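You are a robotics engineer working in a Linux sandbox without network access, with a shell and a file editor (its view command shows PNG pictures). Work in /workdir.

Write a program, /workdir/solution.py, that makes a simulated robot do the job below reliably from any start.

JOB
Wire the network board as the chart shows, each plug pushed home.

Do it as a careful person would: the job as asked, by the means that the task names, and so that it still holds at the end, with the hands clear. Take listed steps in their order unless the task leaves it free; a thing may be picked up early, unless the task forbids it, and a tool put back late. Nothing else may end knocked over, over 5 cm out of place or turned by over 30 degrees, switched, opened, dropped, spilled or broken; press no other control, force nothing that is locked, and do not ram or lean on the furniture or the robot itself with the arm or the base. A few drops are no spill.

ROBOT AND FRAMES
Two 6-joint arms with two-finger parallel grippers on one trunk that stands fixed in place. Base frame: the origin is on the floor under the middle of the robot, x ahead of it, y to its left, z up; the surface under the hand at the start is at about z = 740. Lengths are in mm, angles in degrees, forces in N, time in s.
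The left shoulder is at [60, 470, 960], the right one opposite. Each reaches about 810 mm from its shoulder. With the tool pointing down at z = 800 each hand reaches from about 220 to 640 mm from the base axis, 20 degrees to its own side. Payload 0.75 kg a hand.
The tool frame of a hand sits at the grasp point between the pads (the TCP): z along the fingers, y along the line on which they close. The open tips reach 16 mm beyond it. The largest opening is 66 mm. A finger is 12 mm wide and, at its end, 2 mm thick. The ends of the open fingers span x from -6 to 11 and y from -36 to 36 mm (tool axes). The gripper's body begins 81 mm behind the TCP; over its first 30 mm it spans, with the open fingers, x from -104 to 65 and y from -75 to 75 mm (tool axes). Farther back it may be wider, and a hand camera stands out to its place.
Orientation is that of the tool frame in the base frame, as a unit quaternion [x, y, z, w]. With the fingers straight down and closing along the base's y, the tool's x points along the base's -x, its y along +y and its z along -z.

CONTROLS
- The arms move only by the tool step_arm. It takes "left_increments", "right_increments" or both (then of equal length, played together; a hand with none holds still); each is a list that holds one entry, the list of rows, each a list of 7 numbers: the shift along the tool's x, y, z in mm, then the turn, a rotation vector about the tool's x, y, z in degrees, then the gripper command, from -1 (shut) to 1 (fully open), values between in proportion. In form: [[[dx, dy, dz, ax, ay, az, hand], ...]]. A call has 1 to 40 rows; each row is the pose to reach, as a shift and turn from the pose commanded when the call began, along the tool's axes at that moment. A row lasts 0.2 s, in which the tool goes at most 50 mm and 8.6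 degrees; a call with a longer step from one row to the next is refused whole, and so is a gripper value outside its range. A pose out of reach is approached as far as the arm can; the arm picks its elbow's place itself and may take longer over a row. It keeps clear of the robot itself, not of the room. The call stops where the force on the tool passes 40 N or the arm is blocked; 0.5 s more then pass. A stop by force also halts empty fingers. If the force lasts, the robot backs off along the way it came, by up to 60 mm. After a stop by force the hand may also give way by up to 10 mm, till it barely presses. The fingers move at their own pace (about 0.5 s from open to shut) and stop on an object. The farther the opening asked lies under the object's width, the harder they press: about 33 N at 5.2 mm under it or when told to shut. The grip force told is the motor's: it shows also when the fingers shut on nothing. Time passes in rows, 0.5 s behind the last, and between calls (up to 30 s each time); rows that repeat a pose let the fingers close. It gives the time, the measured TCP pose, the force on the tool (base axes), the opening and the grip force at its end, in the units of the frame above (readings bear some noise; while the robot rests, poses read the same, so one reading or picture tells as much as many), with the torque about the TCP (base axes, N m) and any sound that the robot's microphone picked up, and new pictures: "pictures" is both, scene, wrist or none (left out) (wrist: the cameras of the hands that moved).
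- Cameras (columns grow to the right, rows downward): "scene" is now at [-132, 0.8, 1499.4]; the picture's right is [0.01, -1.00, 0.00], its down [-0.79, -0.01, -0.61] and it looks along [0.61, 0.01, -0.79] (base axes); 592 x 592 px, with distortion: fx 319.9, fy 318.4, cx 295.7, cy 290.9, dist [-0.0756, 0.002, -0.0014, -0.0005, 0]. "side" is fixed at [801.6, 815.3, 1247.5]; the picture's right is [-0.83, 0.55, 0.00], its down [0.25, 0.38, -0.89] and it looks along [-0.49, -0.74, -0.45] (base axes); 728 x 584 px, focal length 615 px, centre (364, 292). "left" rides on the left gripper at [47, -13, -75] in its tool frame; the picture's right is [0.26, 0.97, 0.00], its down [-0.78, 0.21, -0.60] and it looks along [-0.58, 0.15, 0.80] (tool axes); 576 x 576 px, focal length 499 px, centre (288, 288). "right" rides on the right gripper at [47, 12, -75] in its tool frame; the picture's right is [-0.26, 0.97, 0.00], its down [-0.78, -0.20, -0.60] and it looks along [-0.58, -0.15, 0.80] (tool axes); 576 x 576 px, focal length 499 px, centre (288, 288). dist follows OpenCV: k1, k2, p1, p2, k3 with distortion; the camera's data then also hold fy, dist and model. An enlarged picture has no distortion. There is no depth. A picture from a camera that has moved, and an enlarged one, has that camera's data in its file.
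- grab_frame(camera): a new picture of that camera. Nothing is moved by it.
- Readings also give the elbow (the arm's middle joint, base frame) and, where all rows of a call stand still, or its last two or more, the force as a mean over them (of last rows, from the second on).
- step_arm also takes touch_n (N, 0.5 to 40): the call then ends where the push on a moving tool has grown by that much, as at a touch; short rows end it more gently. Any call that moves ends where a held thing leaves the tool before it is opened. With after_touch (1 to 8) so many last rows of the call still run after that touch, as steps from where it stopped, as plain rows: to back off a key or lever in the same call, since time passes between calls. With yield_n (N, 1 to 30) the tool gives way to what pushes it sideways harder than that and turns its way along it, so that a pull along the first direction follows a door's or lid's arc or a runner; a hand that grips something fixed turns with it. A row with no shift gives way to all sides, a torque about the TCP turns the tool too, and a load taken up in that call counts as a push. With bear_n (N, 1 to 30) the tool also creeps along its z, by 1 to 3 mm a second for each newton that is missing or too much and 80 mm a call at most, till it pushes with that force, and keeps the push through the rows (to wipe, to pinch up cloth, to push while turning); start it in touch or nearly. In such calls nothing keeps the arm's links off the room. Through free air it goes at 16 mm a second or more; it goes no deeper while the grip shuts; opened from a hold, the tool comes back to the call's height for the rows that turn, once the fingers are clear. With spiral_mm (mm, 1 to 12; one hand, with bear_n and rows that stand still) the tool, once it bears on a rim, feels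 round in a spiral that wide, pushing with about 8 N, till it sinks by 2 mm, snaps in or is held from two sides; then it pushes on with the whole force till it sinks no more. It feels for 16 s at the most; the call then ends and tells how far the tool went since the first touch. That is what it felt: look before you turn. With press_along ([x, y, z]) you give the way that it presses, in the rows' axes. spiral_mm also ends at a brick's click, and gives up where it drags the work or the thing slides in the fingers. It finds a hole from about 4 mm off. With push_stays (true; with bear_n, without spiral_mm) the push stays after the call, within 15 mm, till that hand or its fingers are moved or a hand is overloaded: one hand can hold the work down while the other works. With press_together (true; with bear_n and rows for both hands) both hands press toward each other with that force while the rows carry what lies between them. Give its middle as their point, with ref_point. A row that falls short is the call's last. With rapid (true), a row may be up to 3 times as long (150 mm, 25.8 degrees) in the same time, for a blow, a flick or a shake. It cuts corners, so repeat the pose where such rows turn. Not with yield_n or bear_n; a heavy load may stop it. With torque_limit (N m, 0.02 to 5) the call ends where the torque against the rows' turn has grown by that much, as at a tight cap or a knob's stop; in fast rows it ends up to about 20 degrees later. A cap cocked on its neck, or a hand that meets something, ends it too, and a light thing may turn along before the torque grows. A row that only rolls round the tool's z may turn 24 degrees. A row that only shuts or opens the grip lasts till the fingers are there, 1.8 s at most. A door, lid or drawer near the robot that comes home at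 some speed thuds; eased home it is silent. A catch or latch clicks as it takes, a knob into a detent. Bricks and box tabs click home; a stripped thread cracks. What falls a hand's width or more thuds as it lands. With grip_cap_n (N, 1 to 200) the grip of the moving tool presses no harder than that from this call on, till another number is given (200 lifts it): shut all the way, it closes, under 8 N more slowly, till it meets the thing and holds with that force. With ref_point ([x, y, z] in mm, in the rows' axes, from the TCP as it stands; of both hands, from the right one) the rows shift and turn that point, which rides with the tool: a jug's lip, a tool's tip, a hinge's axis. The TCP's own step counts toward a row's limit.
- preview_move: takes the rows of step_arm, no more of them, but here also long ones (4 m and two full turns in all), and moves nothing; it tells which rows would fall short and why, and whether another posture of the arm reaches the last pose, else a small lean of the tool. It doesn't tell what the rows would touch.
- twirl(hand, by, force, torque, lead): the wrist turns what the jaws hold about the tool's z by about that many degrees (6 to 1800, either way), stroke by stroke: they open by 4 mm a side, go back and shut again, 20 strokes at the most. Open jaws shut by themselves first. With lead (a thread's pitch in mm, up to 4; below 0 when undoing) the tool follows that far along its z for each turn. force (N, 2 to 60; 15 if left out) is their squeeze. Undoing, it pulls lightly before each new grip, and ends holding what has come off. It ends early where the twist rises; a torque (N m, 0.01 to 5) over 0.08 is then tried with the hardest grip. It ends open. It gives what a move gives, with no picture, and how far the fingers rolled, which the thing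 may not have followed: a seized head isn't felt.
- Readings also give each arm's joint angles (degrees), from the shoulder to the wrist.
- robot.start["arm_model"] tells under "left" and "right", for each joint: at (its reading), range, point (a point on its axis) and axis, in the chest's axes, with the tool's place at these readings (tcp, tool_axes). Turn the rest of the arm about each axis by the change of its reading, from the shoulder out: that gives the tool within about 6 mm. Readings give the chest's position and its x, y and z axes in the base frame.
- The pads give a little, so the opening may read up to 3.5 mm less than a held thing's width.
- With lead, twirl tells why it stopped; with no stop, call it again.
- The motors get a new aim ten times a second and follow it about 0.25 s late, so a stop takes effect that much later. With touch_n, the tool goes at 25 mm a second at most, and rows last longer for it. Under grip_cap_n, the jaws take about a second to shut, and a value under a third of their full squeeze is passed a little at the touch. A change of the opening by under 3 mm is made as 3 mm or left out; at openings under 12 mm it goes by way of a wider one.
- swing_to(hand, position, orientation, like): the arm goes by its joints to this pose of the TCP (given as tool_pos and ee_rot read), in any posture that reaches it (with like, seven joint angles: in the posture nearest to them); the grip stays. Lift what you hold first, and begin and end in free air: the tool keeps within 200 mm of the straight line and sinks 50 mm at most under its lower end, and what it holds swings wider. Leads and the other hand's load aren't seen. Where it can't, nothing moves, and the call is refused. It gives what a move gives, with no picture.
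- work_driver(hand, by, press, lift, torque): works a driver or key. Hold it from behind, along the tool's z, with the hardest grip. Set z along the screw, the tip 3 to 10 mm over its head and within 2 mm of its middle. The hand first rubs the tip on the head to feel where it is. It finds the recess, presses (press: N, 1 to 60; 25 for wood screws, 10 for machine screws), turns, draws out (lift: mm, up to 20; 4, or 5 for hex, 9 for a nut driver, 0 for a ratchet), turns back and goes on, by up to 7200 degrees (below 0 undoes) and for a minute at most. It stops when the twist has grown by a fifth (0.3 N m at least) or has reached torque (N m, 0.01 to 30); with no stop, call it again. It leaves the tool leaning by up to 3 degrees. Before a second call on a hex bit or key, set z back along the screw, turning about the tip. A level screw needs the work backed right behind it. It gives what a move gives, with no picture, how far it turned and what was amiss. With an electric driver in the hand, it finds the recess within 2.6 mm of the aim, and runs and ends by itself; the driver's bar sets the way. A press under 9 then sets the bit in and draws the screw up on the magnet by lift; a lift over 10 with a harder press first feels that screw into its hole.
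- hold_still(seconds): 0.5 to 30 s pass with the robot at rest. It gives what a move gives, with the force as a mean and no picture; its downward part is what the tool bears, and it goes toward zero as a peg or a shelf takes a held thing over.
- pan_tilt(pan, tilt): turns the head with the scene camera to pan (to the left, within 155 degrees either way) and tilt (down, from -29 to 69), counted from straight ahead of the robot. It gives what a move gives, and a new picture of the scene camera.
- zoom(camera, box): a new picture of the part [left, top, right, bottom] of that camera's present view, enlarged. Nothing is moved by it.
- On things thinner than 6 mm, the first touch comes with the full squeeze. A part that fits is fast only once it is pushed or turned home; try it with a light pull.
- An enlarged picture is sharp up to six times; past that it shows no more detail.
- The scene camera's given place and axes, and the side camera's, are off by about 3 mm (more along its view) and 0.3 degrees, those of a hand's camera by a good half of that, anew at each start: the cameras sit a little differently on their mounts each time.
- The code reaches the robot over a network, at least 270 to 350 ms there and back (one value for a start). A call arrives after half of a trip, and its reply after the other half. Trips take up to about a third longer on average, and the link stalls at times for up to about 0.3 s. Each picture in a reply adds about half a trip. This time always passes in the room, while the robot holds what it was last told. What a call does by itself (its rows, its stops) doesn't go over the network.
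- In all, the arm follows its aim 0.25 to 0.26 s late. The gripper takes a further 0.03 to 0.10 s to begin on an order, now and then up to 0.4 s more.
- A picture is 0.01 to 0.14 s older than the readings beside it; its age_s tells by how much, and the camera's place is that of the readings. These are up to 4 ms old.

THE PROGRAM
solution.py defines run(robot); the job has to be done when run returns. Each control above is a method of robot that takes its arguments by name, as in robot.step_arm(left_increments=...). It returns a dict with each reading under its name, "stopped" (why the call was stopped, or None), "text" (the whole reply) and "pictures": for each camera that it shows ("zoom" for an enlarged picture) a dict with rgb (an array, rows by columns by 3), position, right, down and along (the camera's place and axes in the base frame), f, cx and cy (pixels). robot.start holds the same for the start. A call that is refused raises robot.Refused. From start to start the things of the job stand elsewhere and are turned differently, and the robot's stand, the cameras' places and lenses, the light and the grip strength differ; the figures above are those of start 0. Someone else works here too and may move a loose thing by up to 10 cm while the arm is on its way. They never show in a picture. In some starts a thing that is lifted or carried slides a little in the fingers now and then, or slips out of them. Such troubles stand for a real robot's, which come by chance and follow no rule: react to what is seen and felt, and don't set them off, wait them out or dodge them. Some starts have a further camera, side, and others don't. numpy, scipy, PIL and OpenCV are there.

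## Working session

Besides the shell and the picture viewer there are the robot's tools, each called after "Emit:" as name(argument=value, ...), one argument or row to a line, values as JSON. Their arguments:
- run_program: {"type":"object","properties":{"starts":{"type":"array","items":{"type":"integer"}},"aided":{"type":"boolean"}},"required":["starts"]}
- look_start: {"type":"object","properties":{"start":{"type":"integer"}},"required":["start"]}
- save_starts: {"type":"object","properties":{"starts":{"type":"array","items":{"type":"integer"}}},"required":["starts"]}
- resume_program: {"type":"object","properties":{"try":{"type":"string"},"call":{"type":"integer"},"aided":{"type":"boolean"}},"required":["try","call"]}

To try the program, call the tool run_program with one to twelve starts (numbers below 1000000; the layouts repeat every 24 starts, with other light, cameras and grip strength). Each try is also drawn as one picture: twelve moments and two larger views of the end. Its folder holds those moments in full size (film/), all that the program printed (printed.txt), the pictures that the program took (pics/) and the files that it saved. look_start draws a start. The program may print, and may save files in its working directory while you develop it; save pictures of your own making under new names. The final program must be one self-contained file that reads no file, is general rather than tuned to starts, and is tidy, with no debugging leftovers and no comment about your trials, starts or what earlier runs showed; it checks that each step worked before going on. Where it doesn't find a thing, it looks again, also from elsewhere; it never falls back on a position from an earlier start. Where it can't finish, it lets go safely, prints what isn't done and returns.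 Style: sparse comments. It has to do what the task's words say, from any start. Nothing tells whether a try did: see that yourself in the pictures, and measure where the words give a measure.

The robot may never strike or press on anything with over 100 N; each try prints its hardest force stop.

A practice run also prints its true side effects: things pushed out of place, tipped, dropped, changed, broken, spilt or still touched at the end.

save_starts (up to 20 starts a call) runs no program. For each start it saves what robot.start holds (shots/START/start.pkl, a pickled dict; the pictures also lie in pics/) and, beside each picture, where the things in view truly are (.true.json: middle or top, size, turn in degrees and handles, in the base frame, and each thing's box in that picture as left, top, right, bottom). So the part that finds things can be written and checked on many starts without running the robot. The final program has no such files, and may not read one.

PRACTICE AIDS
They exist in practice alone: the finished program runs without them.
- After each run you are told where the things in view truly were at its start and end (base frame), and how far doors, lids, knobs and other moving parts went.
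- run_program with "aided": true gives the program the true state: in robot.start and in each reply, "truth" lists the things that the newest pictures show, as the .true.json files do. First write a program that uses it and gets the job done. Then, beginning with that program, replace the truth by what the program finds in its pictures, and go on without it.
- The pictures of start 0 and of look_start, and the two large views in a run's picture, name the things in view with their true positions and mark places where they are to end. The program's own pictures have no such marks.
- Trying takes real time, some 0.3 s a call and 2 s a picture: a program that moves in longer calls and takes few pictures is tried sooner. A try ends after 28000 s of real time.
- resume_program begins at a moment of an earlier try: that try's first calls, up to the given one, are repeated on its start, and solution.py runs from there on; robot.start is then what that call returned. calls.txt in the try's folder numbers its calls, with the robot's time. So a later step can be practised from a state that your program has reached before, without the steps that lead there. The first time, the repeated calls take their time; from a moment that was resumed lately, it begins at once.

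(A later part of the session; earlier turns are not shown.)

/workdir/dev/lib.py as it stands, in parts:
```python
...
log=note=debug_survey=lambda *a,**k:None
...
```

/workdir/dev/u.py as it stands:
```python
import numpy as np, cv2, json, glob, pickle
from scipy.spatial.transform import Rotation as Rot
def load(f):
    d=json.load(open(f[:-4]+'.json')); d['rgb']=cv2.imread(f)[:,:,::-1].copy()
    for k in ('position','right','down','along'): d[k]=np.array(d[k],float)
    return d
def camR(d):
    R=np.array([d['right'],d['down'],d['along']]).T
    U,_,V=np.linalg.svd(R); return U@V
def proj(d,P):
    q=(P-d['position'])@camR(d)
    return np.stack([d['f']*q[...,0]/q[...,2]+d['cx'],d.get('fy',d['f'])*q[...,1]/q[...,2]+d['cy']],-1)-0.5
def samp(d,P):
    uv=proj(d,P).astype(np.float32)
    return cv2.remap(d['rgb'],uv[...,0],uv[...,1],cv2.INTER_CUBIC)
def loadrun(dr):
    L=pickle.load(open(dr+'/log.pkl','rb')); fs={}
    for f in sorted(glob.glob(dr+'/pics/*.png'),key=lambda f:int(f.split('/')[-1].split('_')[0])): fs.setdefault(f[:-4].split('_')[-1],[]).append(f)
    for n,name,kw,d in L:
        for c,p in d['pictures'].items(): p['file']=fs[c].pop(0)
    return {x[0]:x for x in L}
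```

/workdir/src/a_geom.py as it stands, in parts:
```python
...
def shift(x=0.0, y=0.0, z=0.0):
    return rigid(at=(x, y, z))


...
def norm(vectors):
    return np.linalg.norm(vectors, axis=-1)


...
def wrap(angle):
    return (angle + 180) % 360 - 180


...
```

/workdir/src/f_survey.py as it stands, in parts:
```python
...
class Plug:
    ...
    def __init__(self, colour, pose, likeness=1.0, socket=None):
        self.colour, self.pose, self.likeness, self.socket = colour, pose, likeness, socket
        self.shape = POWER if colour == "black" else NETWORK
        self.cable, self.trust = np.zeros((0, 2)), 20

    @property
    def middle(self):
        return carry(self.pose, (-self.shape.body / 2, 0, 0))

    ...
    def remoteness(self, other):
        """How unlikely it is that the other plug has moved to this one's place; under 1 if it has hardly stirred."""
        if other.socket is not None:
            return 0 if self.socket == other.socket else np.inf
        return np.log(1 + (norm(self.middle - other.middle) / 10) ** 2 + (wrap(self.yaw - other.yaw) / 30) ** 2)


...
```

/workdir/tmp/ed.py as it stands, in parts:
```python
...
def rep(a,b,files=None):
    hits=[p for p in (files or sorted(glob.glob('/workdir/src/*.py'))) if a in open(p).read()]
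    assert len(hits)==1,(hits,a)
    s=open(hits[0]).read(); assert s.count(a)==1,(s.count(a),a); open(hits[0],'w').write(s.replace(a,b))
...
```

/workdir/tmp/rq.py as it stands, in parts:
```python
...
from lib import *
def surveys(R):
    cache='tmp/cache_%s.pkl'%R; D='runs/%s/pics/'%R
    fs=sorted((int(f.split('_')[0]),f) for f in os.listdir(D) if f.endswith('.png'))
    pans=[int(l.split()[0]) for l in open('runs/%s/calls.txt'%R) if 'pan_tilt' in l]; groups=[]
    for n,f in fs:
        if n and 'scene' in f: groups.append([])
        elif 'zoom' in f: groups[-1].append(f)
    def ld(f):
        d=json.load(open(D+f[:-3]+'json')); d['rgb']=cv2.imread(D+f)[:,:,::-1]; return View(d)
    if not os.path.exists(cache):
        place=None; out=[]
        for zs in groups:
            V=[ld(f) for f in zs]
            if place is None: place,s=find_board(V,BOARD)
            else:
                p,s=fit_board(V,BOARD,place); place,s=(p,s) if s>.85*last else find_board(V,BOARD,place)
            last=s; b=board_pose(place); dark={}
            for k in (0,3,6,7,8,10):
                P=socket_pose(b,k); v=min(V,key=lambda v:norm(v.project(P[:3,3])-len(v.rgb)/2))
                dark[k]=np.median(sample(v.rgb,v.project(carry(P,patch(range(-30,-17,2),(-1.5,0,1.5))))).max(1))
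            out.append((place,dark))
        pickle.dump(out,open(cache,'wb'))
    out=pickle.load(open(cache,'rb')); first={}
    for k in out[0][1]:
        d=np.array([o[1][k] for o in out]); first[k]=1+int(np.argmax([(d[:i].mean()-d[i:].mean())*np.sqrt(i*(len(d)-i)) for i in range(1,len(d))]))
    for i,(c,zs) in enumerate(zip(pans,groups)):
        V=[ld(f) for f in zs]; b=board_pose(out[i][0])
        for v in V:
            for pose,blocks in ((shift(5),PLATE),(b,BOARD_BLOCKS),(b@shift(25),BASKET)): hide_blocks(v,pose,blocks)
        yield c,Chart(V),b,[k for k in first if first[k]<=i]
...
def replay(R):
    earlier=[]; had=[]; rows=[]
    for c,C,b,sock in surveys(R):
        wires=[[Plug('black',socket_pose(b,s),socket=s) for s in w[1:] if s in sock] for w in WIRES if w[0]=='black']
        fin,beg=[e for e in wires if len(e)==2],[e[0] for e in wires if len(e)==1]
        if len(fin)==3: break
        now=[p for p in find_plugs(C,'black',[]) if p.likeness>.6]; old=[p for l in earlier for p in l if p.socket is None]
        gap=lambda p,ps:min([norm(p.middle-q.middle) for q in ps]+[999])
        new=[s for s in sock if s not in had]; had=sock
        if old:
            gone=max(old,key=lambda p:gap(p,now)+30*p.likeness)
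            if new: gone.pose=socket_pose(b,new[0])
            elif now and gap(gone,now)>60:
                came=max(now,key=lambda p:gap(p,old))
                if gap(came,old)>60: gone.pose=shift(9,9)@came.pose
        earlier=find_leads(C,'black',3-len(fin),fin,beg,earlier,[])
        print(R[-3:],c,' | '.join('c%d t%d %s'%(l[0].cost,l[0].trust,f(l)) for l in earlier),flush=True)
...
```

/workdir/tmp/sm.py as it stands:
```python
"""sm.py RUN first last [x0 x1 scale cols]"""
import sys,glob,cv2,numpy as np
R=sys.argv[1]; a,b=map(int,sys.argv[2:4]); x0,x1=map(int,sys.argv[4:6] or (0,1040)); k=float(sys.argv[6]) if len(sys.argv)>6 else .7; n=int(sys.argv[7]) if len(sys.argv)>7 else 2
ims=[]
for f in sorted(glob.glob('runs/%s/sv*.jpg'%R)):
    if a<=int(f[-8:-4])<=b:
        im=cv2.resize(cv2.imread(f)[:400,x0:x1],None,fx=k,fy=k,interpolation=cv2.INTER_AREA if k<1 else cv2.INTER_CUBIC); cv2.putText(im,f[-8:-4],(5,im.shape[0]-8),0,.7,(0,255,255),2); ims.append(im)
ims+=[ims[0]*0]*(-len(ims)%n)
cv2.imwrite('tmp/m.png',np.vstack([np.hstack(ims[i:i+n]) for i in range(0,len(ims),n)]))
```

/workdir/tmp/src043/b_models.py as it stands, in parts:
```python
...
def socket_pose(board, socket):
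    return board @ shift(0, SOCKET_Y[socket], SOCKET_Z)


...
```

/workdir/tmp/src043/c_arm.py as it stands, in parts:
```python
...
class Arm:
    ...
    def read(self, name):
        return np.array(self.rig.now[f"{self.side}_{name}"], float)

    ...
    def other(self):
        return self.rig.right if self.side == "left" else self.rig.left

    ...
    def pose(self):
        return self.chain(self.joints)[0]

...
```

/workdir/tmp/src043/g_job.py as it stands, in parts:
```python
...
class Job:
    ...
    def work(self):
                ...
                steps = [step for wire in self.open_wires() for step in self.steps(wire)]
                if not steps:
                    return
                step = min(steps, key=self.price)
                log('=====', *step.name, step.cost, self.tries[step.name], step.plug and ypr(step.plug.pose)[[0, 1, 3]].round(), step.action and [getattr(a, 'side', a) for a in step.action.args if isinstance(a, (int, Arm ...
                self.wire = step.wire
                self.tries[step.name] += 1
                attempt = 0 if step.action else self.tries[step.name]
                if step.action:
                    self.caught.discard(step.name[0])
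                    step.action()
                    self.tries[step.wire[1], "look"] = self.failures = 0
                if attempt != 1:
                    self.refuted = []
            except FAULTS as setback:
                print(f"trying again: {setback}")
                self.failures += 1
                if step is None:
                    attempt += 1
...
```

View /workdir/tmp/m.png

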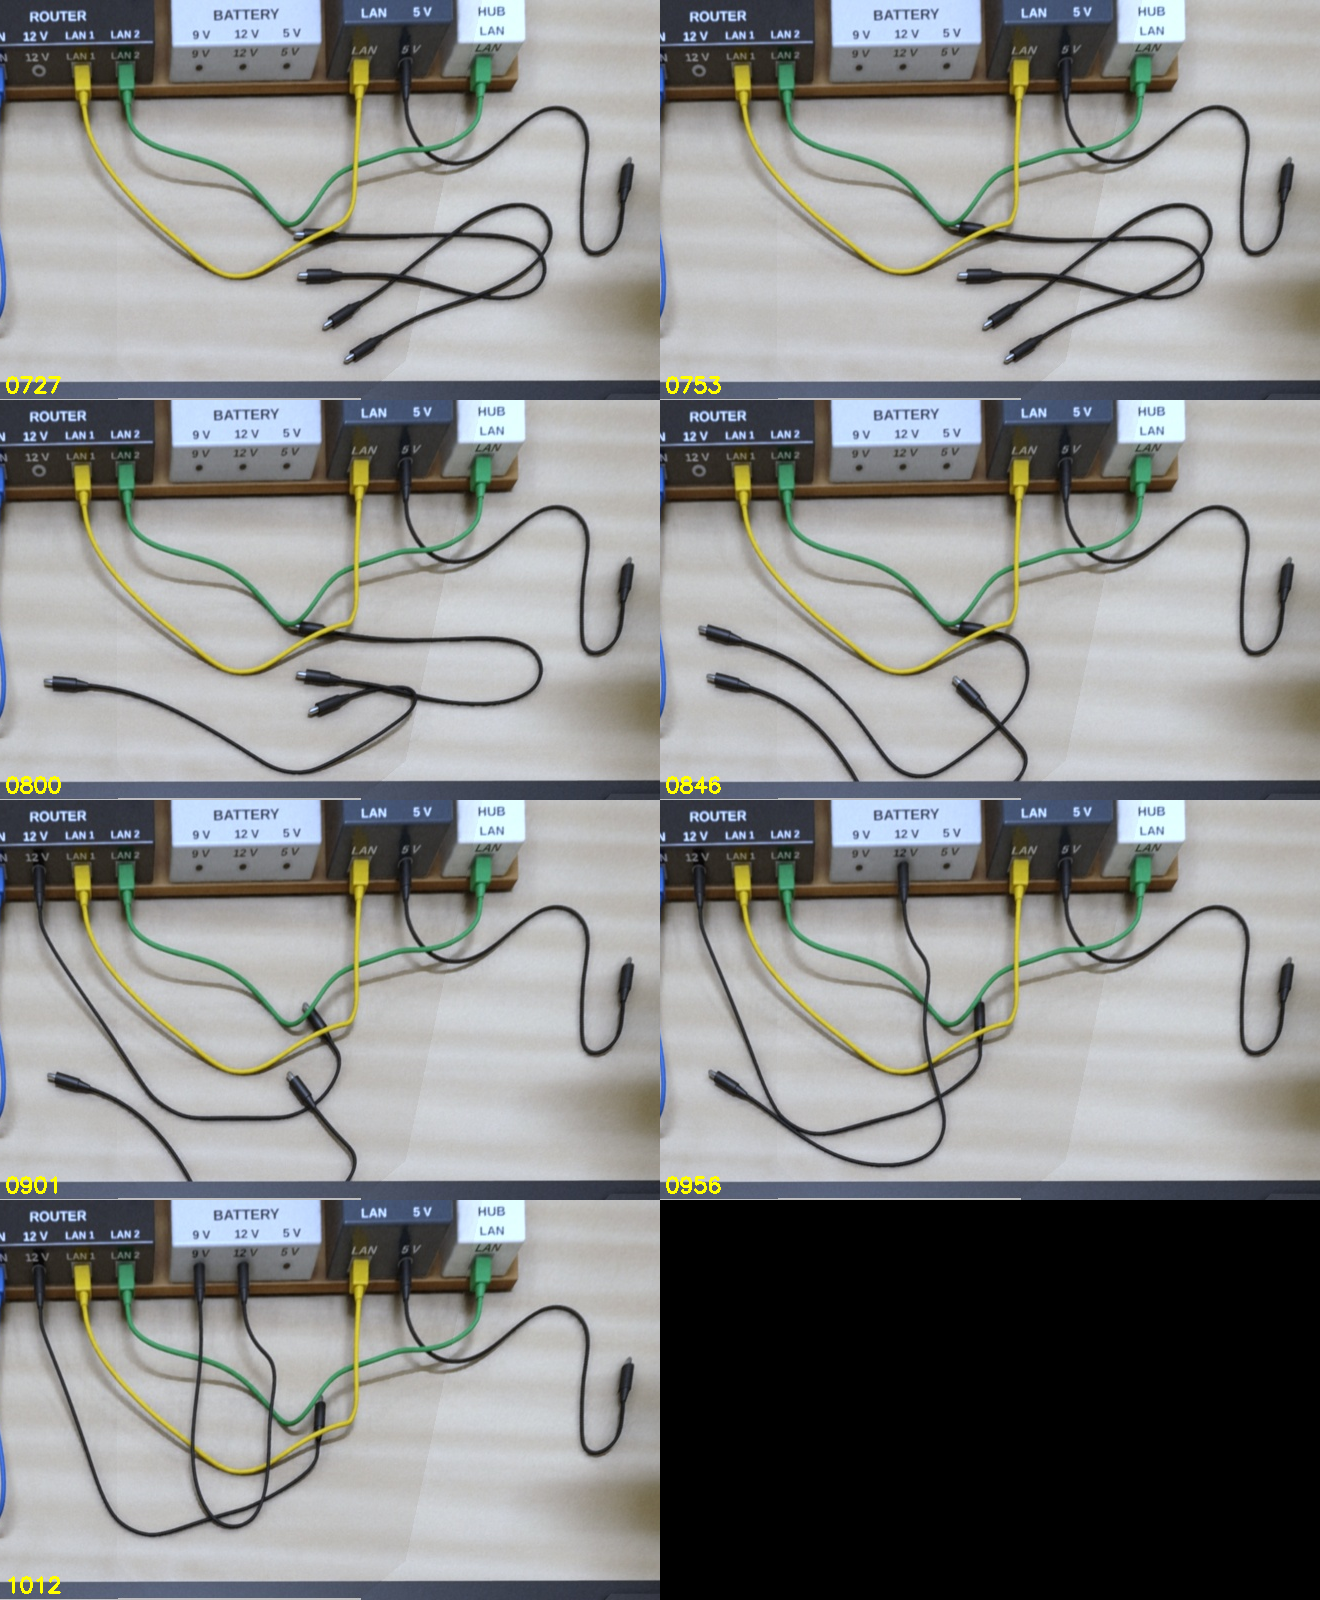

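```bash
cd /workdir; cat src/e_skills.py
```

```text
# ---------------------------------------------------------------- handling plugs

WIGGLE = np.r_[np.sin(np.arange(1, 17) * np.pi / 4), 0, 0]


def park(arm):
    rest = shift(320, 450 * arm.outward, 1000) @ aim(0, 0)
    if arm.pose[2, 3] < TABLE_Z + 30:
        arm.left_at = arm.pose
    try:
        lift(arm, TABLE_Z + 125)
        if norm(untwist(inverse(rest) @ arm.pose)) > 30:
            arm.travel(rest)
    except Snag:
        shed(arm)
        raise
    arm.left_at = None


def shed(arm):
    """Goes back to where the hand let go and tips it up, so that a lead that has caught on its camera slides off."""
    ahead, (x, y, _) = foremost(arm.rig) - 30, (arm.left_at @ arm.mount)[:3, 3]
    camera = np.array([max(x, ahead), y, TABLE_Z + 130])
    for pitch, yaw in product((110, 95, 80, 60), (0, 20, -20, 40, -40)):
        tool = shift(*camera) @ aim(heading(camera - arm.shoulder) + yaw, pitch) @ shift(*-arm.mount[:3, 3])
        if can_reach(arm, tool, shift(z=80) @ tool) and clearance(tool, PICK_OPENING, arm.rig) > 25:
            log('shed', pitch, yaw, ypr(tool), arm.posture(tool))  #D
            arm.travel(tool)
            return arm.rise(80)


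def feel_way(arm, tool, force=5):
    """Goes to the pose, or till something resists the hand; tells whether it did."""
    try:
        arm.glide(tool, pace=3, touch_n=force)
    except Setback:
        return True
    return False


def settle(arm, tool, within, tries=3):
    for _ in range(tries):
        arm.glide(tool, pace=5)
        if norm(arm.pose[:3, 3] - tool[:3, 3]) < within or arm.read("force")[2] > 6:
            break


def locate(views, shape, guess, reach, spread, rolls=(0,), yaws=(0,), tilts=(0,)):
    """Fits a plug to hand pictures, starting within reach (pixels) of the guess in the last of them."""
    view, middle = views[-1], shift(-shape.body / 2)
    field, fits = gradients(view, 2), []
    for roll, tilt in product(rolls, tilts):
        def place(x):
            return guess @ middle @ twist(x) @ turn(y=tilt) @ turn(x=roll) @ inverse(middle)

        starts = []
        for yaw in yaws:
            in_camera = inverse(view.pose) @ place([0, 0, 0, 0, 0, yaw])
            score, moved = slide(view, field, shape.edges(view, in_camera), in_camera, reach)
            move = np.r_[moved / view.focal * (in_camera @ middle)[2, 3], 0] @ view.pose[:3, :3].T @ guess[:3, :3]
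            starts.append((score, [*move, 0, 0, yaw]))
        fits.append(Fit(views, shape.edges, place, spread, max(starts)[1], (8, 6, 4, 3, 3), noise=2.5))
    best = max(fits, key=Fit.merit)
    note('locate', cams=[v.pose for v in views], plug=best.pose, guess=guess, net=shape is NETWORK)  #D
    log('  locate', [round(f.support(), 2) for f in fits], [round(best.support(k), 2) for k in range(3)], len(best.hit), ypr(inverse(guess) @ best.pose))  #D
    return best


class Load:
    """A plug in an arm's fingers; `held` is its pose in the tool frame."""

    def __init__(self, arm, shape, pose):
        self.arm, self.shape, self.held = arm, shape, inverse(arm.pose) @ pose
        arm.load = self

    @property
    def pose(self):
        return self.arm.pose @ self.held

    @property
    def pitch(self):
        return np.degrees(np.arctan2(self.held[2, 0], -self.held[0, 0]))

    @property
    def upright(self):
        """Whether the fingers hold it across the side that lies level in the socket."""
        return self.shape is POWER or 12.9 < self.arm.read("opening") < 14.8

    @property
    def rolls(self):
        """The turns about its own axis that agree with the fingers' opening."""
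        if self.shape is POWER or self.arm.read("opening") < 14.8:
            return [90 if self.upright else 0]
        sides = self.shape.width, self.shape.height
        off_corner = np.degrees(np.arccos(min(1, (self.arm.read("opening") + PAD_GIVE) / norm(sides))))
        return [0, 90] + [way * (heading(sides) + off) for way in (1, -1) for off in (off_corner, -off_corner)]

    def tool(self, pose):
        return pose @ inverse(self.held)

    def offset(self, socket):
        return (inverse(socket) @ self.pose)[:3, 3]

    def feel(self):
        widest = self.shape.width if self.shape is POWER else norm((self.shape.width, self.shape.height))
        if not self.shape.width - 1.4 < self.arm.read("opening") + PAD_GIVE < widest + 1:
            raise Setback("the fingers do not hold the plug's body")

    def square(self):
        """Closing fingers centre the plug between them and turn it parallel to their pads."""
        middle = shift(-self.shape.body / 2)
        x, _, z = (self.held @ middle)[:3, 3]
        self.held = shift(x, 0, z) @ inverse(aim(0, self.pitch)) @ inverse(middle)

    def check(self, view):
        """Measures how the plug sits, allowing for a slip, and masks it in the view; tells whether it shows."""
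        self.feel()
        loose = 0.3 if len(self.rolls) == 1 else 8
        fit = locate([view], self.shape, self.pose, 6, [1, 0.3, 1, loose, 1, 0.3], self.rolls)
        slipped = locate([view], self.shape, self.pose, 30, [4, 0.3, 4, loose, 10, 0.3], self.rolls,
                         tilts=[0] if fit.support() > 0.5 else (-20, 0, 20))
        if slipped.support() > fit.support() + 0.1:
            fit = slipped
        if fit.support() > 0.35:
            self.held = inverse(self.arm.pose) @ unroll(fit.pose, self.pose)[0]
        for _, outline in self.shape.hulls(view, inverse(view.pose) @ fit.pose):
            view.hide(outline)
        return fit.support() > 0.35


def unroll(pose, like):
    """A plug's pose turned about its axis to lie like another, and the roll that this takes away."""
    roll = heading((inverse(like) @ pose)[1:3, 1])
    return pose @ turn(x=-roll), roll


def sight_plug(view, shape, guess, rolls):
    """Finds a plug near the guess; a twisted cable may hold it tilted."""
    fit = locate([view], shape, guess, 60, [10, 10, 4, 10, 4, 12], rolls, (-12, 0, 12))
    if fit.support() < 0.7:
        wide = max((locate([view], shape, guess @ turn(z=yaw), 80, [12, 12, 5, 10, 8, 12], rolls,
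                           yaws=(-9, 0, 9), tilts=(-12, 0, 15, 30)) for yaw in (-27, 0, 27)), key=Fit.merit)
        log('wide', fit.support(), wide.support(), ypr(fit.pose), ypr(wide.pose))  #D
        if wide.support() > fit.support() + 0.12:
            return wide
    return fit


def grasp(arm, shape, pose, pitch, lean, opening=PICK_OPENING, behind=0, depth=None):
    """Finds the plug with the hand's camera and shuts the fingers on its body, or so far behind; gives its pose."""
    def over(back, up, ease=0):
        up += 0 if depth else abs(lean) / 12
        return level(pose, shape) @ turn(x=lean) @ shift(-back, 0, up) @ hold(shape, pitch - ease, depth=depth)

    rolls = range(0, 180, 30) if shape is NETWORK else [0]
    arm.set_grip(PICK_OPENING + 8)
    approach = [over(20, up) for up in (100, 70) if can_reach(arm, over(20, up))]
    views = [arm.travel(*approach[:1], over(20, 40), look=True, rest=1)]
    fit = sight_plug(views[0], shape, pose, rolls)
    if fit.support() < 0.4:
        raise Missing("the plug is not where it was seen")
    pose, _ = unroll(fit.pose, level(fit.pose, shape))
    if clearance(over(behind, 2), opening, arm.rig) < 0 and not depth:
        raise Setback("there is no room for the hand at the plug")
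    arm.set_grip(PICK_OPENING)
    views.append(arm.glide(over(2, 15), look=True, rest=1))
    fit = locate(views, shape, pose, 12, [3, 3, 4, 10, 6, 4], rolls, tilts=(-8, 0, 8))
    backward = locate(views, shape, fit.pose @ shift(-shape.body) @ turn(z=180), 6, [3, 3, 4, 10, 5, 4])
    if fit.support() < max(0.42, backward.support() - 0.07):
        raise Missing("the plug does not lie as it was seen")
    pose, tilt = fit.pose, -np.degrees(np.arcsin(fit.pose[2, 0]))
    if abs(tilt) > 6 and not behind and can_reach(arm, over(0, 0, tilt)):
        if clearance(over(0, 0, tilt), opening, arm.rig) > 2:
            pitch -= tilt
            arm.glide(over(0, 15))
    if opening < PICK_OPENING:
        arm.set_grip(opening)
        settle(arm, over(behind, 12), 0.7)
    settle(arm, over(behind, -2 * (behind > 0)), 1.0)
    arm.jaws(0, rest=4)
    arm.taken_at = None if depth else arm.pose
    log('shut', arm.read('opening'), ypr(inverse(over(behind, 0)) @ arm.pose), ypr(pose))  #D
    return pose


def take_hold(arm, shape, pose):
    load = Load(arm, shape, pose)
    load.square()
    load.feel()
    return load


def pick(arm, shape, *grip):
    load = take_hold(arm, shape, grasp(arm, shape, *grip))
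    load.check(arm.draw(load.tool(load.pose @ shift(z=50)), look=True, rest=1))
    return load


def lift(arm, height):
    if arm.pose[2, 3] < height - 10:
        arm.rise(height - arm.pose[2, 3])


def foremost(rig):
    """How far ahead the hands can turn a lead about without meeting the board."""
    return np.clip(rig.board[0, 3] - 75, 345, 430)


def hoist(arm, spots):
    """Takes what the hand holds to the first of these spots that is within reach, as far as the lead comes freely."""
    lift(arm, TABLE_Z + 90)
    tools = [rigid(arm.pose[:3, :3], spot) for spot in spots]
    with suppress(Snag):
        arm.travel(*[tool for tool in tools if can_reach(arm, tool)][:1])


def put_down(arm, tool):
    """Carries what the hand holds to this pose and lets go of it."""
    lift(arm, TABLE_Z + 90)
    arm.travel(shift(z=75) @ tool, shift(z=14) @ tool)
    settle(arm, shift(z=2) @ tool, 2.0, 2)
    arm.jaws(PICK_OPENING)
    arm.rise(60)


def take_cable(arm, colour, pose, grip):
    """Finds the cable with the hand's camera, near this pose on the table, and lifts it."""
    arm.set_grip(56)
    view = arm.travel(shift(z=100) @ pose @ grip, shift(z=40) @ pose @ grip, look=True, rest=1)
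    layer, strip = Chart([view]).layers[colour], patch(range(-12, 13, 2), (-2, 0, 2))
    found, aside = max((on_map(layer, carry(pose @ shift(y=y) @ turn(z=yaw), strip)).mean() - abs(y) / 100, y)
                       for y in range(-24, 25) for yaw in (-24, -12, 0, 12, 24))
    log('cable seen', found, aside)  #D
    if found < 0.15:
        raise Setback("the cable is not where it was seen")
    tool = pose @ shift(y=aside) @ grip
    arm.set_grip(PICK_OPENING)
    arm.glide(shift(z=15) @ tool)
    feel_way(arm, shift(z=-12) @ tool)
    arm.jaws(0, rest=4)
    arm.taken_at = arm.pose
    lift_cable(arm)


def lift_cable(arm):
    arm.draw(arm.pose @ shift(z=-45))
    log('cable', arm.read('opening'))  #D
    if not arm.holding:
        raise Setback("the fingers missed the cable")


def regrip(load, pitch, way, ahead):
    """The other hand takes a network plug by its nose, turns it upright and hands it back."""
    arm, helper, shape = load.arm, load.arm.other, load.shape
    meeting = shift(ahead, 40 * arm.outward, 880) @ turn(z=-110 * arm.outward)
    by_nose = shift(18) @ aim(180, 90) @ shift(-3)
    lift(arm, TABLE_Z + 100)
    load.check(arm.travel(load.tool(meeting), look=True, rest=1))
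    pose, loose = load.pose, 1 if len(load.rolls) == 1 else 10
    helper.set_grip(PICK_OPENING + 8)
    views = [helper.travel(pose @ shift(90, 0, 30) @ by_nose, pose @ shift(35) @ by_nose, look=True, rest=1)]
    pose, _ = unroll(locate(views, shape, pose, 50, [5, 5, 5, loose, 2, 1.5], load.rolls).pose, pose)
    helper.set_grip(PICK_OPENING)
    views.append(helper.glide(pose @ shift(12) @ by_nose, look=True, rest=1))
    fit = locate(views, shape, pose, 12, [3, 3, 3, loose, 1, 1], load.rolls)
    if fit.support() < 0.35:
        raise Setback("the other hand does not see the plug")
    pose, rolled = unroll(fit.pose, pose)
    roll = 90 * (way if abs(rolled) < 15 else np.sign(rolled)) - rolled
    by_nose = turn(x=(rolled + 45) % 90 - 45) @ by_nose
    log('rolled', rolled, roll, load.rolls)  #D
    if loose > 1:
        helper.glide(pose @ shift(14) @ by_nose)
    settle(helper, pose @ by_nose, 1.0)
    between = pose @ inverse(load.pose)
    helper.jaws(0, rest=4)
    log('nose', helper.read('opening'), ypr(inverse(pose @ by_nose) @ helper.pose), arm.joints, helper.joints)  #D
    if np.abs(helper.read("opening") + PAD_GIVE - 2 * shape.solids[NOSE][:, 1:].max(0)).min() > 0.9:
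        raise Setback("the other hand missed the plug's nose")
    in_helper = inverse(helper.pose) @ between @ load.pose
    arm.jaws(PICK_OPENING + 8)
    steps = np.linspace(0, 1, 13)[1:]
    path = [helper.joints]
    for share in (1 - np.cos(np.pi * steps)) / 2:
        path.append(helper.solve(pose @ turn(x=roll * share) @ inverse(in_helper), path[-1]))
    helper.follow(path[1:])
    pose = inverse(between) @ helper.pose @ in_helper @ turn(x=-roll)
    by_body = shift(-1.5) @ hold(shape, pitch, depth=10)
    for _ in range(2):
        arm.set_grip(PICK_OPENING + 8)
        views = [arm.glide(pose @ shift(-4, 0, 16) @ by_body, look=True, rest=1)]
        pose = locate(views, shape, pose, 30, [3, 3, 3, 2 + loose / 2, 3, 3], [90]).pose @ turn(x=-90)
        views.append(arm.glide(pose @ by_body, look=True, rest=1))
        pose = locate(views, shape, pose, 8, [2, 2, 2, 2, 2, 2], [90]).pose @ turn(x=-90)
        settle(arm, pose @ by_body, 1.2, 2)
        arm.jaws(0, rest=4)
        log('regrip', arm.read('opening'), ypr(inverse(pose @ by_body) @ arm.pose), helper.joints)  #D
        if arm.read("opening") > 10:
            break
    helper.jaws(PICK_OPENING)
    load = take_hold(arm, shape, pose)
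    helper.glide(shift(y=70 * helper.outward) @ helper.pose, pace=20, afresh=True)
    park(helper)
    return load


class Press:
    """Presses by commanding each soft joint beyond where it stands, as far as its share of the force asks."""

    def __init__(self, arm, point):
        self.arm, self.joints = arm, arm.joints
        _, axes, points = arm.chain(self.joints)
        self.levers = np.cross(axes, point - points) / 1000

    def command(self, force, joints=None):
        joints = self.joints if joints is None else joints
        return self.arm.chain(joints - self.arm.offsets + np.clip(GIVE * (self.levers @ force), -7, 7))[0]


def brace(arm, socket, pusher):
    """Sets the shut fingertips on a box, ready to hold the board against the pushing hand."""
    tool = brace_pose(arm, socket, pusher)
    if tool is None:
        raise Setback("there is no place to hold the board")
    arm.set_grip(0)
    arm.travel(shift(z=70) @ tool, shift(z=10) @ tool)
    if not feel_way(arm, shift(z=-25) @ tool):
        raise Setback("the box to lean on is not felt")
    log('brace', (arm.pose - tool)[:3, 3], carry(inverse(arm.rig.board), tool[:3, 3]), arm.joints)  #D
    return Press(arm, (arm.pose @ FINGERTIP)[:3, 3])


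def line_up(load, socket):
    """Brings the plug's nose into the socket's mouth; gives the socket's pose as this hand sees it.
    The hand only ever advances, since each reversal of a joint costs accuracy."""
    arm, rig = load.arm, load.arm.rig
    target = push_pose(arm, rig.board, socket)
    for again in (False, True, True):
        if again:
            arm.glide(load.tool(load.pose @ shift(-14)), pace=4)
        shown = 0
        for gap, rise, reach in ((30, 20, 24), (11, 0, 24), (5, 0, 0)):
            tool = load.tool(target @ shift(-load.shape.nose - gap, 0, rise))
            view = arm.glide(tool, afresh=gap > 20, look=True, rest=1)
            if not load.check(view) and gap < 20:
                raise Setback("the plug is not seen in the fingers")
            if clearance(load.tool(target), load.shape.height, rig, plugs=False) < 0:
                raise Setback("the plug has slipped too far in the fingers")
            before = inverse(target) @ load.pose  #D
            fit = rig.sight_board(arm, view, reach)
            target = push_pose(arm, fit.pose if max(fit.support(), fit.support(socket)) > 0.35 else rig.board, socket)
            log('board', fit.support(), fit.support(socket), (fit.part == socket).sum(), ypr(before), ypr(inverse(target) @ load.pose))  #D
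            note('ins', cam=arm.pose @ arm.mount, plug=load.pose @ turn(x=90), board=fit.pose, net=load.shape is NETWORK)  #D
            shown += gap < 20 and fit.support(socket) > 0.4
        if not shown:
            raise Setback("the socket is not seen")
        for _ in range(4):
            arm.glide(load.tool(target @ shift(load.offset(target)[0] + 3)))
            log('creep', load.offset(target), arm.read('force'))  #D
        if norm(load.offset(target)[1:]) < 2.3:
            break
    return target


def push_home(load, target, holder):
    """Pushes harder and harder, against the other hand's pull, and wiggles the plug till it snaps in.
    Tells whether the plug has entered the socket."""
    arm, rig, axis, snaps = load.arm, load.arm.rig, target[:3, 0], load.arm.rig.snaps
    pusher, trim, entered = Press(arm, target[:3, 3]), np.zeros(3), False

    def press(rows):
        nose, commands = target @ shift(load.offset(target)[0] + 5), {arm: [], holder.arm: []}
        for push, sway in rows:
            tool = load.tool(nose @ turn(*np.multiply((4, 0, 2), sway * (push > 10))) @ shift(-5))
            force = axis * push + (trim + (0, 0, 3.5 * sway)) * min(1, push / 10)
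            commands[arm].append(pusher.command(force, arm.solve(tool, pusher.joints)))
            commands[holder.arm].append(holder.command((0, 0, -26) - axis * 0.5 * push))
        rig.play(commands)

    try:
        holder.arm.send([holder.command((0, 0, -force)) for force in (6, 12, 18, 24)])
        for push in (4, 8, 12, 14, 16, 18, 20, 22, 24, 26, 28, 31, 34, 37):
            press([(push, sway) for sway in WIGGLE[8 * (push < 10):]])
            (depth, *aside), felt = load.offset(target), arm.read("force")
            log('push', push, ypr(inverse(target) @ load.pose), felt.round(), trim.round(), (holder.arm.pose - holder.arm.chain(holder.joints)[0])[:3, 3].round(1), holder.arm.read('force').round())  #D
            if push <= 18:
                sunk = depth + load.shape.nose
                entered = sunk > 2 and norm(aside) < max(2.4, sunk / 2)
                trim = np.clip(trim + 0.3 * (felt - axis * (felt @ axis)), -3, 3)
            if rig.snaps > snaps or depth > 11 or (push >= 18 and not entered):
                break
        press([(push * share, 0) for share in (1, 1, 0.75, 0.5, 0.25, 0)])
        holder.arm.send([holder.command((0, 0, -force)) for force in (16, 8, 0)])
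    except Setback as stop:
        print(f"the push was cut short: {stop}")
    rig.cover[12:, 12:] += np.diag([9, 9, 0.5])
    return entered or rig.snaps > snaps


def insert(load, socket):
    """Pushes the held plug into the socket and lets go of it there."""
    arm, helper, rig = load.arm, load.arm.other, load.arm.rig
    lift(arm, TABLE_Z + 90)
    for reach in (24, 60):
        target = push_pose(arm, rig.board, socket)
        view = arm.travel(load.tool(target @ shift(-70, 0, 45)), look=True, rest=1)
        load.check(view)
        rig.sight_board(arm, view, reach)
        holder = brace(helper, socket, load.tool(target))
        target = line_up(load, socket)
        if push_home(load, target, holder) or feel_way(arm, shift(*-35 * target[:3, 0]) @ arm.pose, 9):
            return leave_socket(arm)
        helper.rise(30)
    raise Setback("the plug does not enter the socket")


def push_again(arm, shape, socket, pitch):
    """Takes hold of a plug that sticks in its socket and pushes it on."""
    target = push_pose(arm, arm.rig.board, socket)
    holder = brace(arm.other, socket, target @ hold(shape, pitch))
    _, lean = unroll(target, arm.rig.board)
    load = take_hold(arm, shape, grasp(arm, shape, target @ shift(-4), pitch, lean, depth=8))
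    push_home(load, rigid(target[:3, :3], load.pose[:3, 3]) @ shift(3), holder)
    leave_socket(arm)


def leave_socket(arm):
    arm.jaws(PICK_OPENING)
    arm.glide(shift(-15, 0, 40) @ arm.pose, afresh=True)
    arm.other.rise(30)
```

```bash
cd /workdir && python tmp/sm.py 043_start282 770 1100 200 1040 0.8 2; cat runs/043_start282/printed.txt; cat tmp/rp.py; cat dev/lib.py | head -30; ls runs | grep -E "^0(34|35|36|43)" | tr '\n' ' '; df -h . | tail -1
```

```text
trying again: the lead has caught on something
12 of 12 plugs are home
"""rp.py RUN... : replay the black pairing over a run's surveys"""
import sys,re; sys.path.insert(0,'dev')
from lib import *
def replay(R,a=0,b=9999,verbose=True):
    L=loadrun('runs/'+R); notes=[(n,d) for n,t,d in pickle.load(open('runs/%s/notes.pkl'%R,'rb')) if t=='job']
    lines=open('runs/%s/log.txt'%R).read().split('\n'); earlier=[]; out=[]
    for i,(n,d) in enumerate(notes):
        if not a<=n<=b: continue
        k=max(c for c in L if c<=n and L[c][1]=='pan_tilt'); V=[]
        while L.get(k+1,[0,0])[1]=='zoom': k+=1; V.append(View(load(L[k][3]['pictures']['zoom']['file'])))
        board=board_pose(d['state'][12:])
        for v in V:
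            v.pose=shift(*d['state'][12:14]-d['place'][:2])@v.pose
            for pose,blocks in ((shift(5),PLATE),(board,BOARD_BLOCKS),(board@shift(25),BASKET)): hide_blocks(v,pose,blocks)
        C=Chart(V); nxt=notes[i+1][0] if i+1<len(notes) else 9999
        part=[l for l in lines if re.match(r'\[\d+ ',l) and n<=int(l[1:].split()[0])<nxt]
        old=[l for l in part if ' survey ' in l][0]; sock=eval(re.search(r'survey (\[.*?\])',old).group(1))
        wires=[[Plug('black',socket_pose(board,s),socket=s) for s in w[1:] if s in sock] for w in WIRES if w[0]=='black']
        fin,beg=[e for e in wires if len(e)==2],[e[0] for e in wires if len(e)==1]
        if len(fin)==3: break
        leads=find_leads(C,'black',3-len(fin),fin,beg,earlier,[])
        f=lambda l:' '.join('%d,%d'%(*p.middle[:2],) if p.socket is None else '#%d'%p.socket for p in l)
        was=[[('#'+t[1:]) if t[0]=='#' else np.array(t.split(',')[:2],float) for t in x.split()[2:]] for x in old.split('] ',3)[-1].split(' | ') if x.strip().startswith('bla')]
        same=lambda p,t:(t=='#%s'%p.socket) if isinstance(t,str) else norm(p.middle[:2]-t)<12
        diff=[l for l in leads if not any(len(w)==len(l) and all(any(same(p,t) for t in w) for p in l) for w in was)]
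        if verbose or diff: print(R[-3:],n,'DIFF' if diff else '',' | '.join('c%d t%d %s'%(l[0].cost,l[0].trust,f(l)) for l in leads),('\n      was '+old[old.index('bla'):]) if diff else '',flush=True)
        earlier=leads
        st=[l for l in part if '=====' in l]
        m=st and re.search(r'===== (\d+) (plug in|tow|pull).*?\[\s*(-?\d+)\.\s+(-?\d+)\.',st[0])
        if m and not any('SETBACK' in l for l in part):
            for p in [p for l in leads for p in l if p.socket is None and norm(p.pose[:2,3]-np.array(m.groups()[2:],float))<8]:
                if m.group(2)=='plug in': p.pose=socket_pose(board,int(m.group(1)))
                else:
                    r=np.array([l for l in part if 'rest at' in l][0].split('[')[-1][:-1].split(),float); p.pose=shift(*r[:3])@turn(z=r[3])
if __name__=='__main__':
    v=sys.argv[1]=='-v'
    for R in sys.argv[1+v:]: replay(R,verbose=v)
import sys,glob; sys.path[:0]=['/workdir/dev']
from u import *
for _f in sorted(glob.glob('/workdir/src/*.py')): exec(compile(open(_f).read(),_f,'exec'))
np.set_printoptions(suppress=True,linewidth=200,precision=2)
def tool(d,h): return rigid(Rot.from_quat(d[h+'_ee_rot']).as_matrix(),d[h+'_tool_pos'])
def draw(v,items,box=None,k=2,im=None):
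    im=np.ascontiguousarray((v.rgb if im is None else im).clip(0,255).astype(np.uint8)[:,:,::-1]); x0,y0,x1,y1=box or (0,0,im.shape[1],im.shape[0])
    im=cv2.warpAffine(im,np.array([[k,0,(.5-x0)*k-.5],[0,k,(.5-y0)*k-.5]]),(int((x1-x0)*k),int((y1-y0)*k)),flags=cv2.INTER_CUBIC)
    for P,c in items:
        for q in v.project(P): cv2.circle(im,tuple(np.rint(((q+.5-[x0,y0])*k-.5).clip(-1e4,1e4)).astype(int).tolist()),1 if k>=1 else 0,c,-1)
    return im
def grid(ims,n,f='tmp/m.png'):
    ims=list(ims)+[np.zeros_like(ims[0])]*(-len(ims)%n)
    cv2.imwrite(f,np.vstack([np.hstack(ims[i:i+n]) for i in range(0,len(ims),n)]))
def onplane(v,px,z):
    d=v.pose[:3,:3]@np.r_[(np.array(px,float)-v.centre)/v.focal,1]; return v.pose[:3,3]+d*(z-v.pose[2,3])/d[2]
log=note=debug_survey=lambda *a,**k:None
def ypr(P): return np.r_[P[:3, 3], Rotation.from_matrix(P[:3, :3]).as_euler('ZYX', degrees=True)].round(1)
034_start218 034_start221 034_start222 034_start224 034_start225 034_start229 034_start230 034_start232 034_start235 034_start236 034_start237 034_start239 035_start240 035_start241 035_start243 035_start244 035_start247 035_start250 035_start251 035_start252 035_start255 035_start257 035_start258 035_start262 036_start266 036_start269 036_start270 036_start272 036_start273 036_start277 036_start278 036_start280 036_start283 036_start284 036_start285 036_start287 043_start264 043_start265 043_start267 043_start268 043_start271 043_start274 043_start275 043_start276 043_start279 043_start281 043_start282 043_start286 /dev/vda        252G  7.6G   74G  10% /
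```

View /workdir/tmp/m.png

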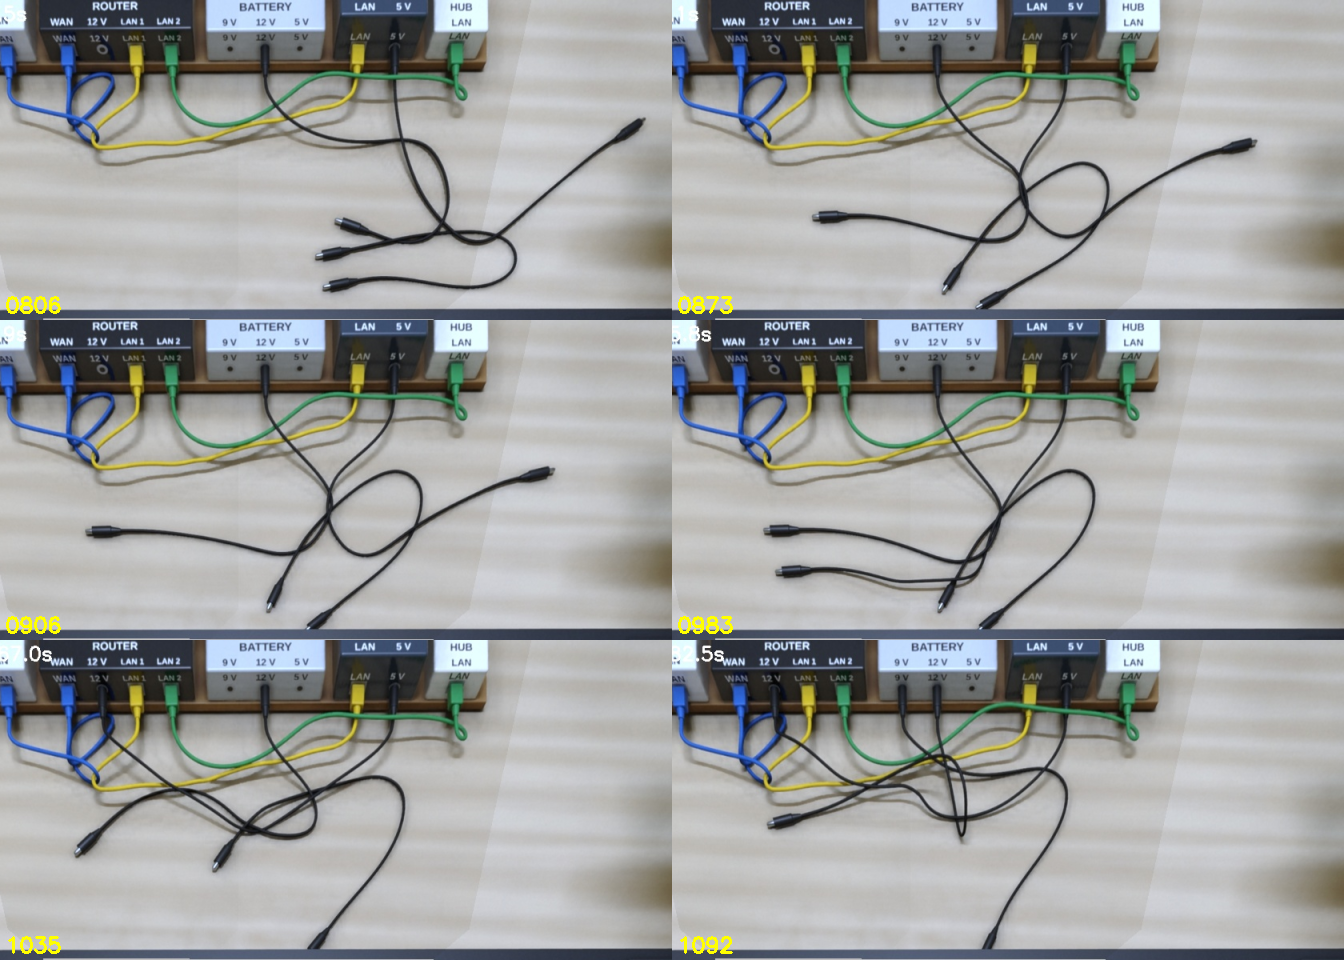

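```bash
cd /workdir && cat tmp/ed.py && cat > tmp/p31.py <<'EOF'
from ed import *
rep('''        self.cable, self.trust = np.zeros((0, 2)), 20
''','''        self.cable, self.trust, self.handled = np.zeros((0, 2)), 20, False
''')
rep('''        return np.log(1 + (norm(self.middle - other.middle) / 10) ** 2 + (wrap(self.yaw - other.yaw) / 30) ** 2)
''','''        moved = (norm(self.middle - other.middle) / 10) ** 2 + (wrap(self.yaw - other.yaw) / 30) ** 2
        return min(np.log(1 + moved), 3.5 if other.handled else np.inf)
''')
rep('''                if step.action:
                    self.caught.discard(step.name[0])
''','''                if step.plug:
                    step.plug.handled = True
                if step.action:
                    self.caught.discard(step.name[0])
''')
EOF
PYTHONPATH=tmp python tmp/p31.py && python - <<'EOF'
s=open('tmp/rq.py').read()
s=s.replace("    for i,(c,zs) in enumerate(zip(pans,groups)):\n        V=","    first.update({k:pans.index(c) for k,c in FIRST.get(R[-3:],{}).items()})\n    for i,(c,zs) in enumerate(zip(pans,groups)):\n        V=")
s=s.replace("def surveys(R):","FIRST={'282':{3:1035}}\n# survey: (old place of the handled plug, its new place or None if the move was cut short)\nMOVES={'275':{846:((322,-200),(363,61))},'282':{906:((329,101),None),983:((0,0),'skip')}}\ndef surveys(R):")
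s=s.replace("        if old:\n","""        mv=MOVES.get(R[-3:],{}).get(c)
        if mv and mv[1]!='skip':
            gone=min(old,key=lambda p:norm(p.middle[:2]-mv[0])); gone.handled=True
            if mv[1]: gone.pose=shift(9,9)@min(now,key=lambda p:norm(p.middle[:2]-mv[1])).pose
        elif old and not mv:
""")
s=s.replace("            if new: gone.pose=socket_pose(b,new[0])","            if new: gone.pose=socket_pose(b,new[0]); gone.handled=True")
s=s.replace("gone.pose=shift(9,9)@came.pose","gone.pose=shift(9,9)@came.pose; gone.handled=True")
open('tmp/rq.py','w').write(s)
s=open('tmp/rp.py').read()
s=s.replace("        if m and not any(","""        for p in [p for l in leads for p in l if m and p.socket is None and norm(p.pose[:2,3]-np.array(m.groups()[2:],float))<8]: p.handled=True
        if m and not any(""")
open('tmp/rp.py','w').write(s)
EOF
(python tmp/rq.py 043_start275 | tail -13 > tmp/o1.txt &  python tmp/rq.py 043_start282 > tmp/o2.txt; wait; cat tmp/o1.txt tmp/o2.txt)
```

```text
import glob
def rep(a,b,files=None):
    hits=[p for p in (files or sorted(glob.glob('/workdir/src/*.py'))) if a in open(p).read()]
    assert len(hits)==1,(hits,a)
    s=open(hits[0]).read(); assert s.count(a)==1,(s.count(a),a); open(hits[0],'w').write(s.replace(a,b))
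def between(a,z,b,files=None):
    """replace from the start of a up to the start of z"""
    hits=[p for p in (files or sorted(glob.glob('/workdir/src/*.py'))) if a in open(p).read()]
    assert len(hits)==1,(hits,a)
    s=open(hits[0]).read(); assert s.count(a)==1,a; i=s.index(a); j=s.index(z,i+1) if z else len(s); open(hits[0],'w').write(s[:i]+b+s[j:])
275 727 c-3 t70 282,-222 249,-243 | c18 t70 #10 417,-505 | c11 t65 324,-201 363,-219
275 753 c-3 t70 282,-222 249,-244 | c17 t70 #10 417,-505 | c23 t20 324,-200
275 800 c16 t70 #10 417,-505 | c18 t20 314,53 293,-208 | c19 t20 322,-200
275 846 c17 t70 #10 418,-505 | c11 t30 315,50 305,-189 | c16 t20 363,61
275 901 c18 t70 #10 418,-505 | c12 t40 317,51 305,-182 | c20 t20 #3 376,-197
275 956 c17 t70 #10 417,-505 | c47 t20 316,53 383,-201
275 1012 c17 t70 #10 417,-505 | c26 t30 #6 384,-201
275 1057 c17 t70 #10 417,-505 | c30 t20 #6
275 1062 c17 t70 #10 417,-505 | c30 t20 #6
275 1104 c17 t70 #10 417,-505 | c33 t20 #6 395,-181
275 1117 c17 t70 #10 417,-505 | c25 t30 #6 395,-181
275 1177 c17 t70 #10 417,-505 | c36 t40 #6 346,83
275 1227 c17 t70 #10 417,-505
282 3 c-8 t20 243,-126 283,-119 | c-6 t20 317,-146 358,-147 | c-3 t20 424,-169 459,-189
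282 50 c-8 t30 243,-126 283,-117 | c-3 t30 317,-146 358,-147 | c12 t20 434,-487 421,-176
282 97 c-8 t40 243,-125 281,-117 | c-7 t40 358,-147 318,-146 | c15 t30 #10 440,-491
282 195 c-7 t50 243,-124 281,-117 | c-6 t50 358,-146 318,-146 | c16 t40 #10 440,-491
282 292 c-8 t60 243,-124 281,-117 | c-7 t60 358,-147 318,-146 | c14 t50 #10 440,-491
282 343 c-8 t70 243,-125 281,-117 | c-6 t70 358,-146 318,-146 | c14 t60 #10 440,-491
282 444 c-7 t70 243,-125 281,-117 | c-7 t70 358,-146 318,-146 | c14 t70 #10 440,-491
282 488 c-8 t70 243,-124 281,-117 | c-6 t70 358,-147 318,-146 | c14 t70 #10 440,-491
282 547 c-8 t70 243,-124 281,-117 | c-7 t70 358,-147 318,-146 | c15 t70 #10 440,-491
282 655 c-8 t70 243,-125 281,-117 | c-7 t70 358,-146 318,-146 | c14 t70 #10 440,-491
282 749 c-7 t70 243,-125 281,-117 | c-7 t70 358,-146 318,-146 | c14 t70 #10 440,-491
282 806 c-7 t70 243,-125 282,-116 | c9 t70 #10 439,-491 | c12 t70 #7 316,-141
282 873 c10 t35 #10 418,-413 | c11 t70 #7 329,101 | c12 t35 251,-51 232,-113
282 906 c6 t35 #7 334,171 | c14 t35 #10 407,-374 | c13 t45 254,-44 233,-112
282 983 c8 t45 #7 337,164 | c25 t20 #10 284,148 | c22 t55 254,-44 234,-111
282 1035 c24 t20 #10 344,189 | c23 t20 328,21 234,-107
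282 1092 c12 t30 #10 371,159 | c24 t20 #6
282 1143 c24 t20 #6 300,159 | c33 t40 #10 371,159
282 1196 c13 t50 #10 374,159
```

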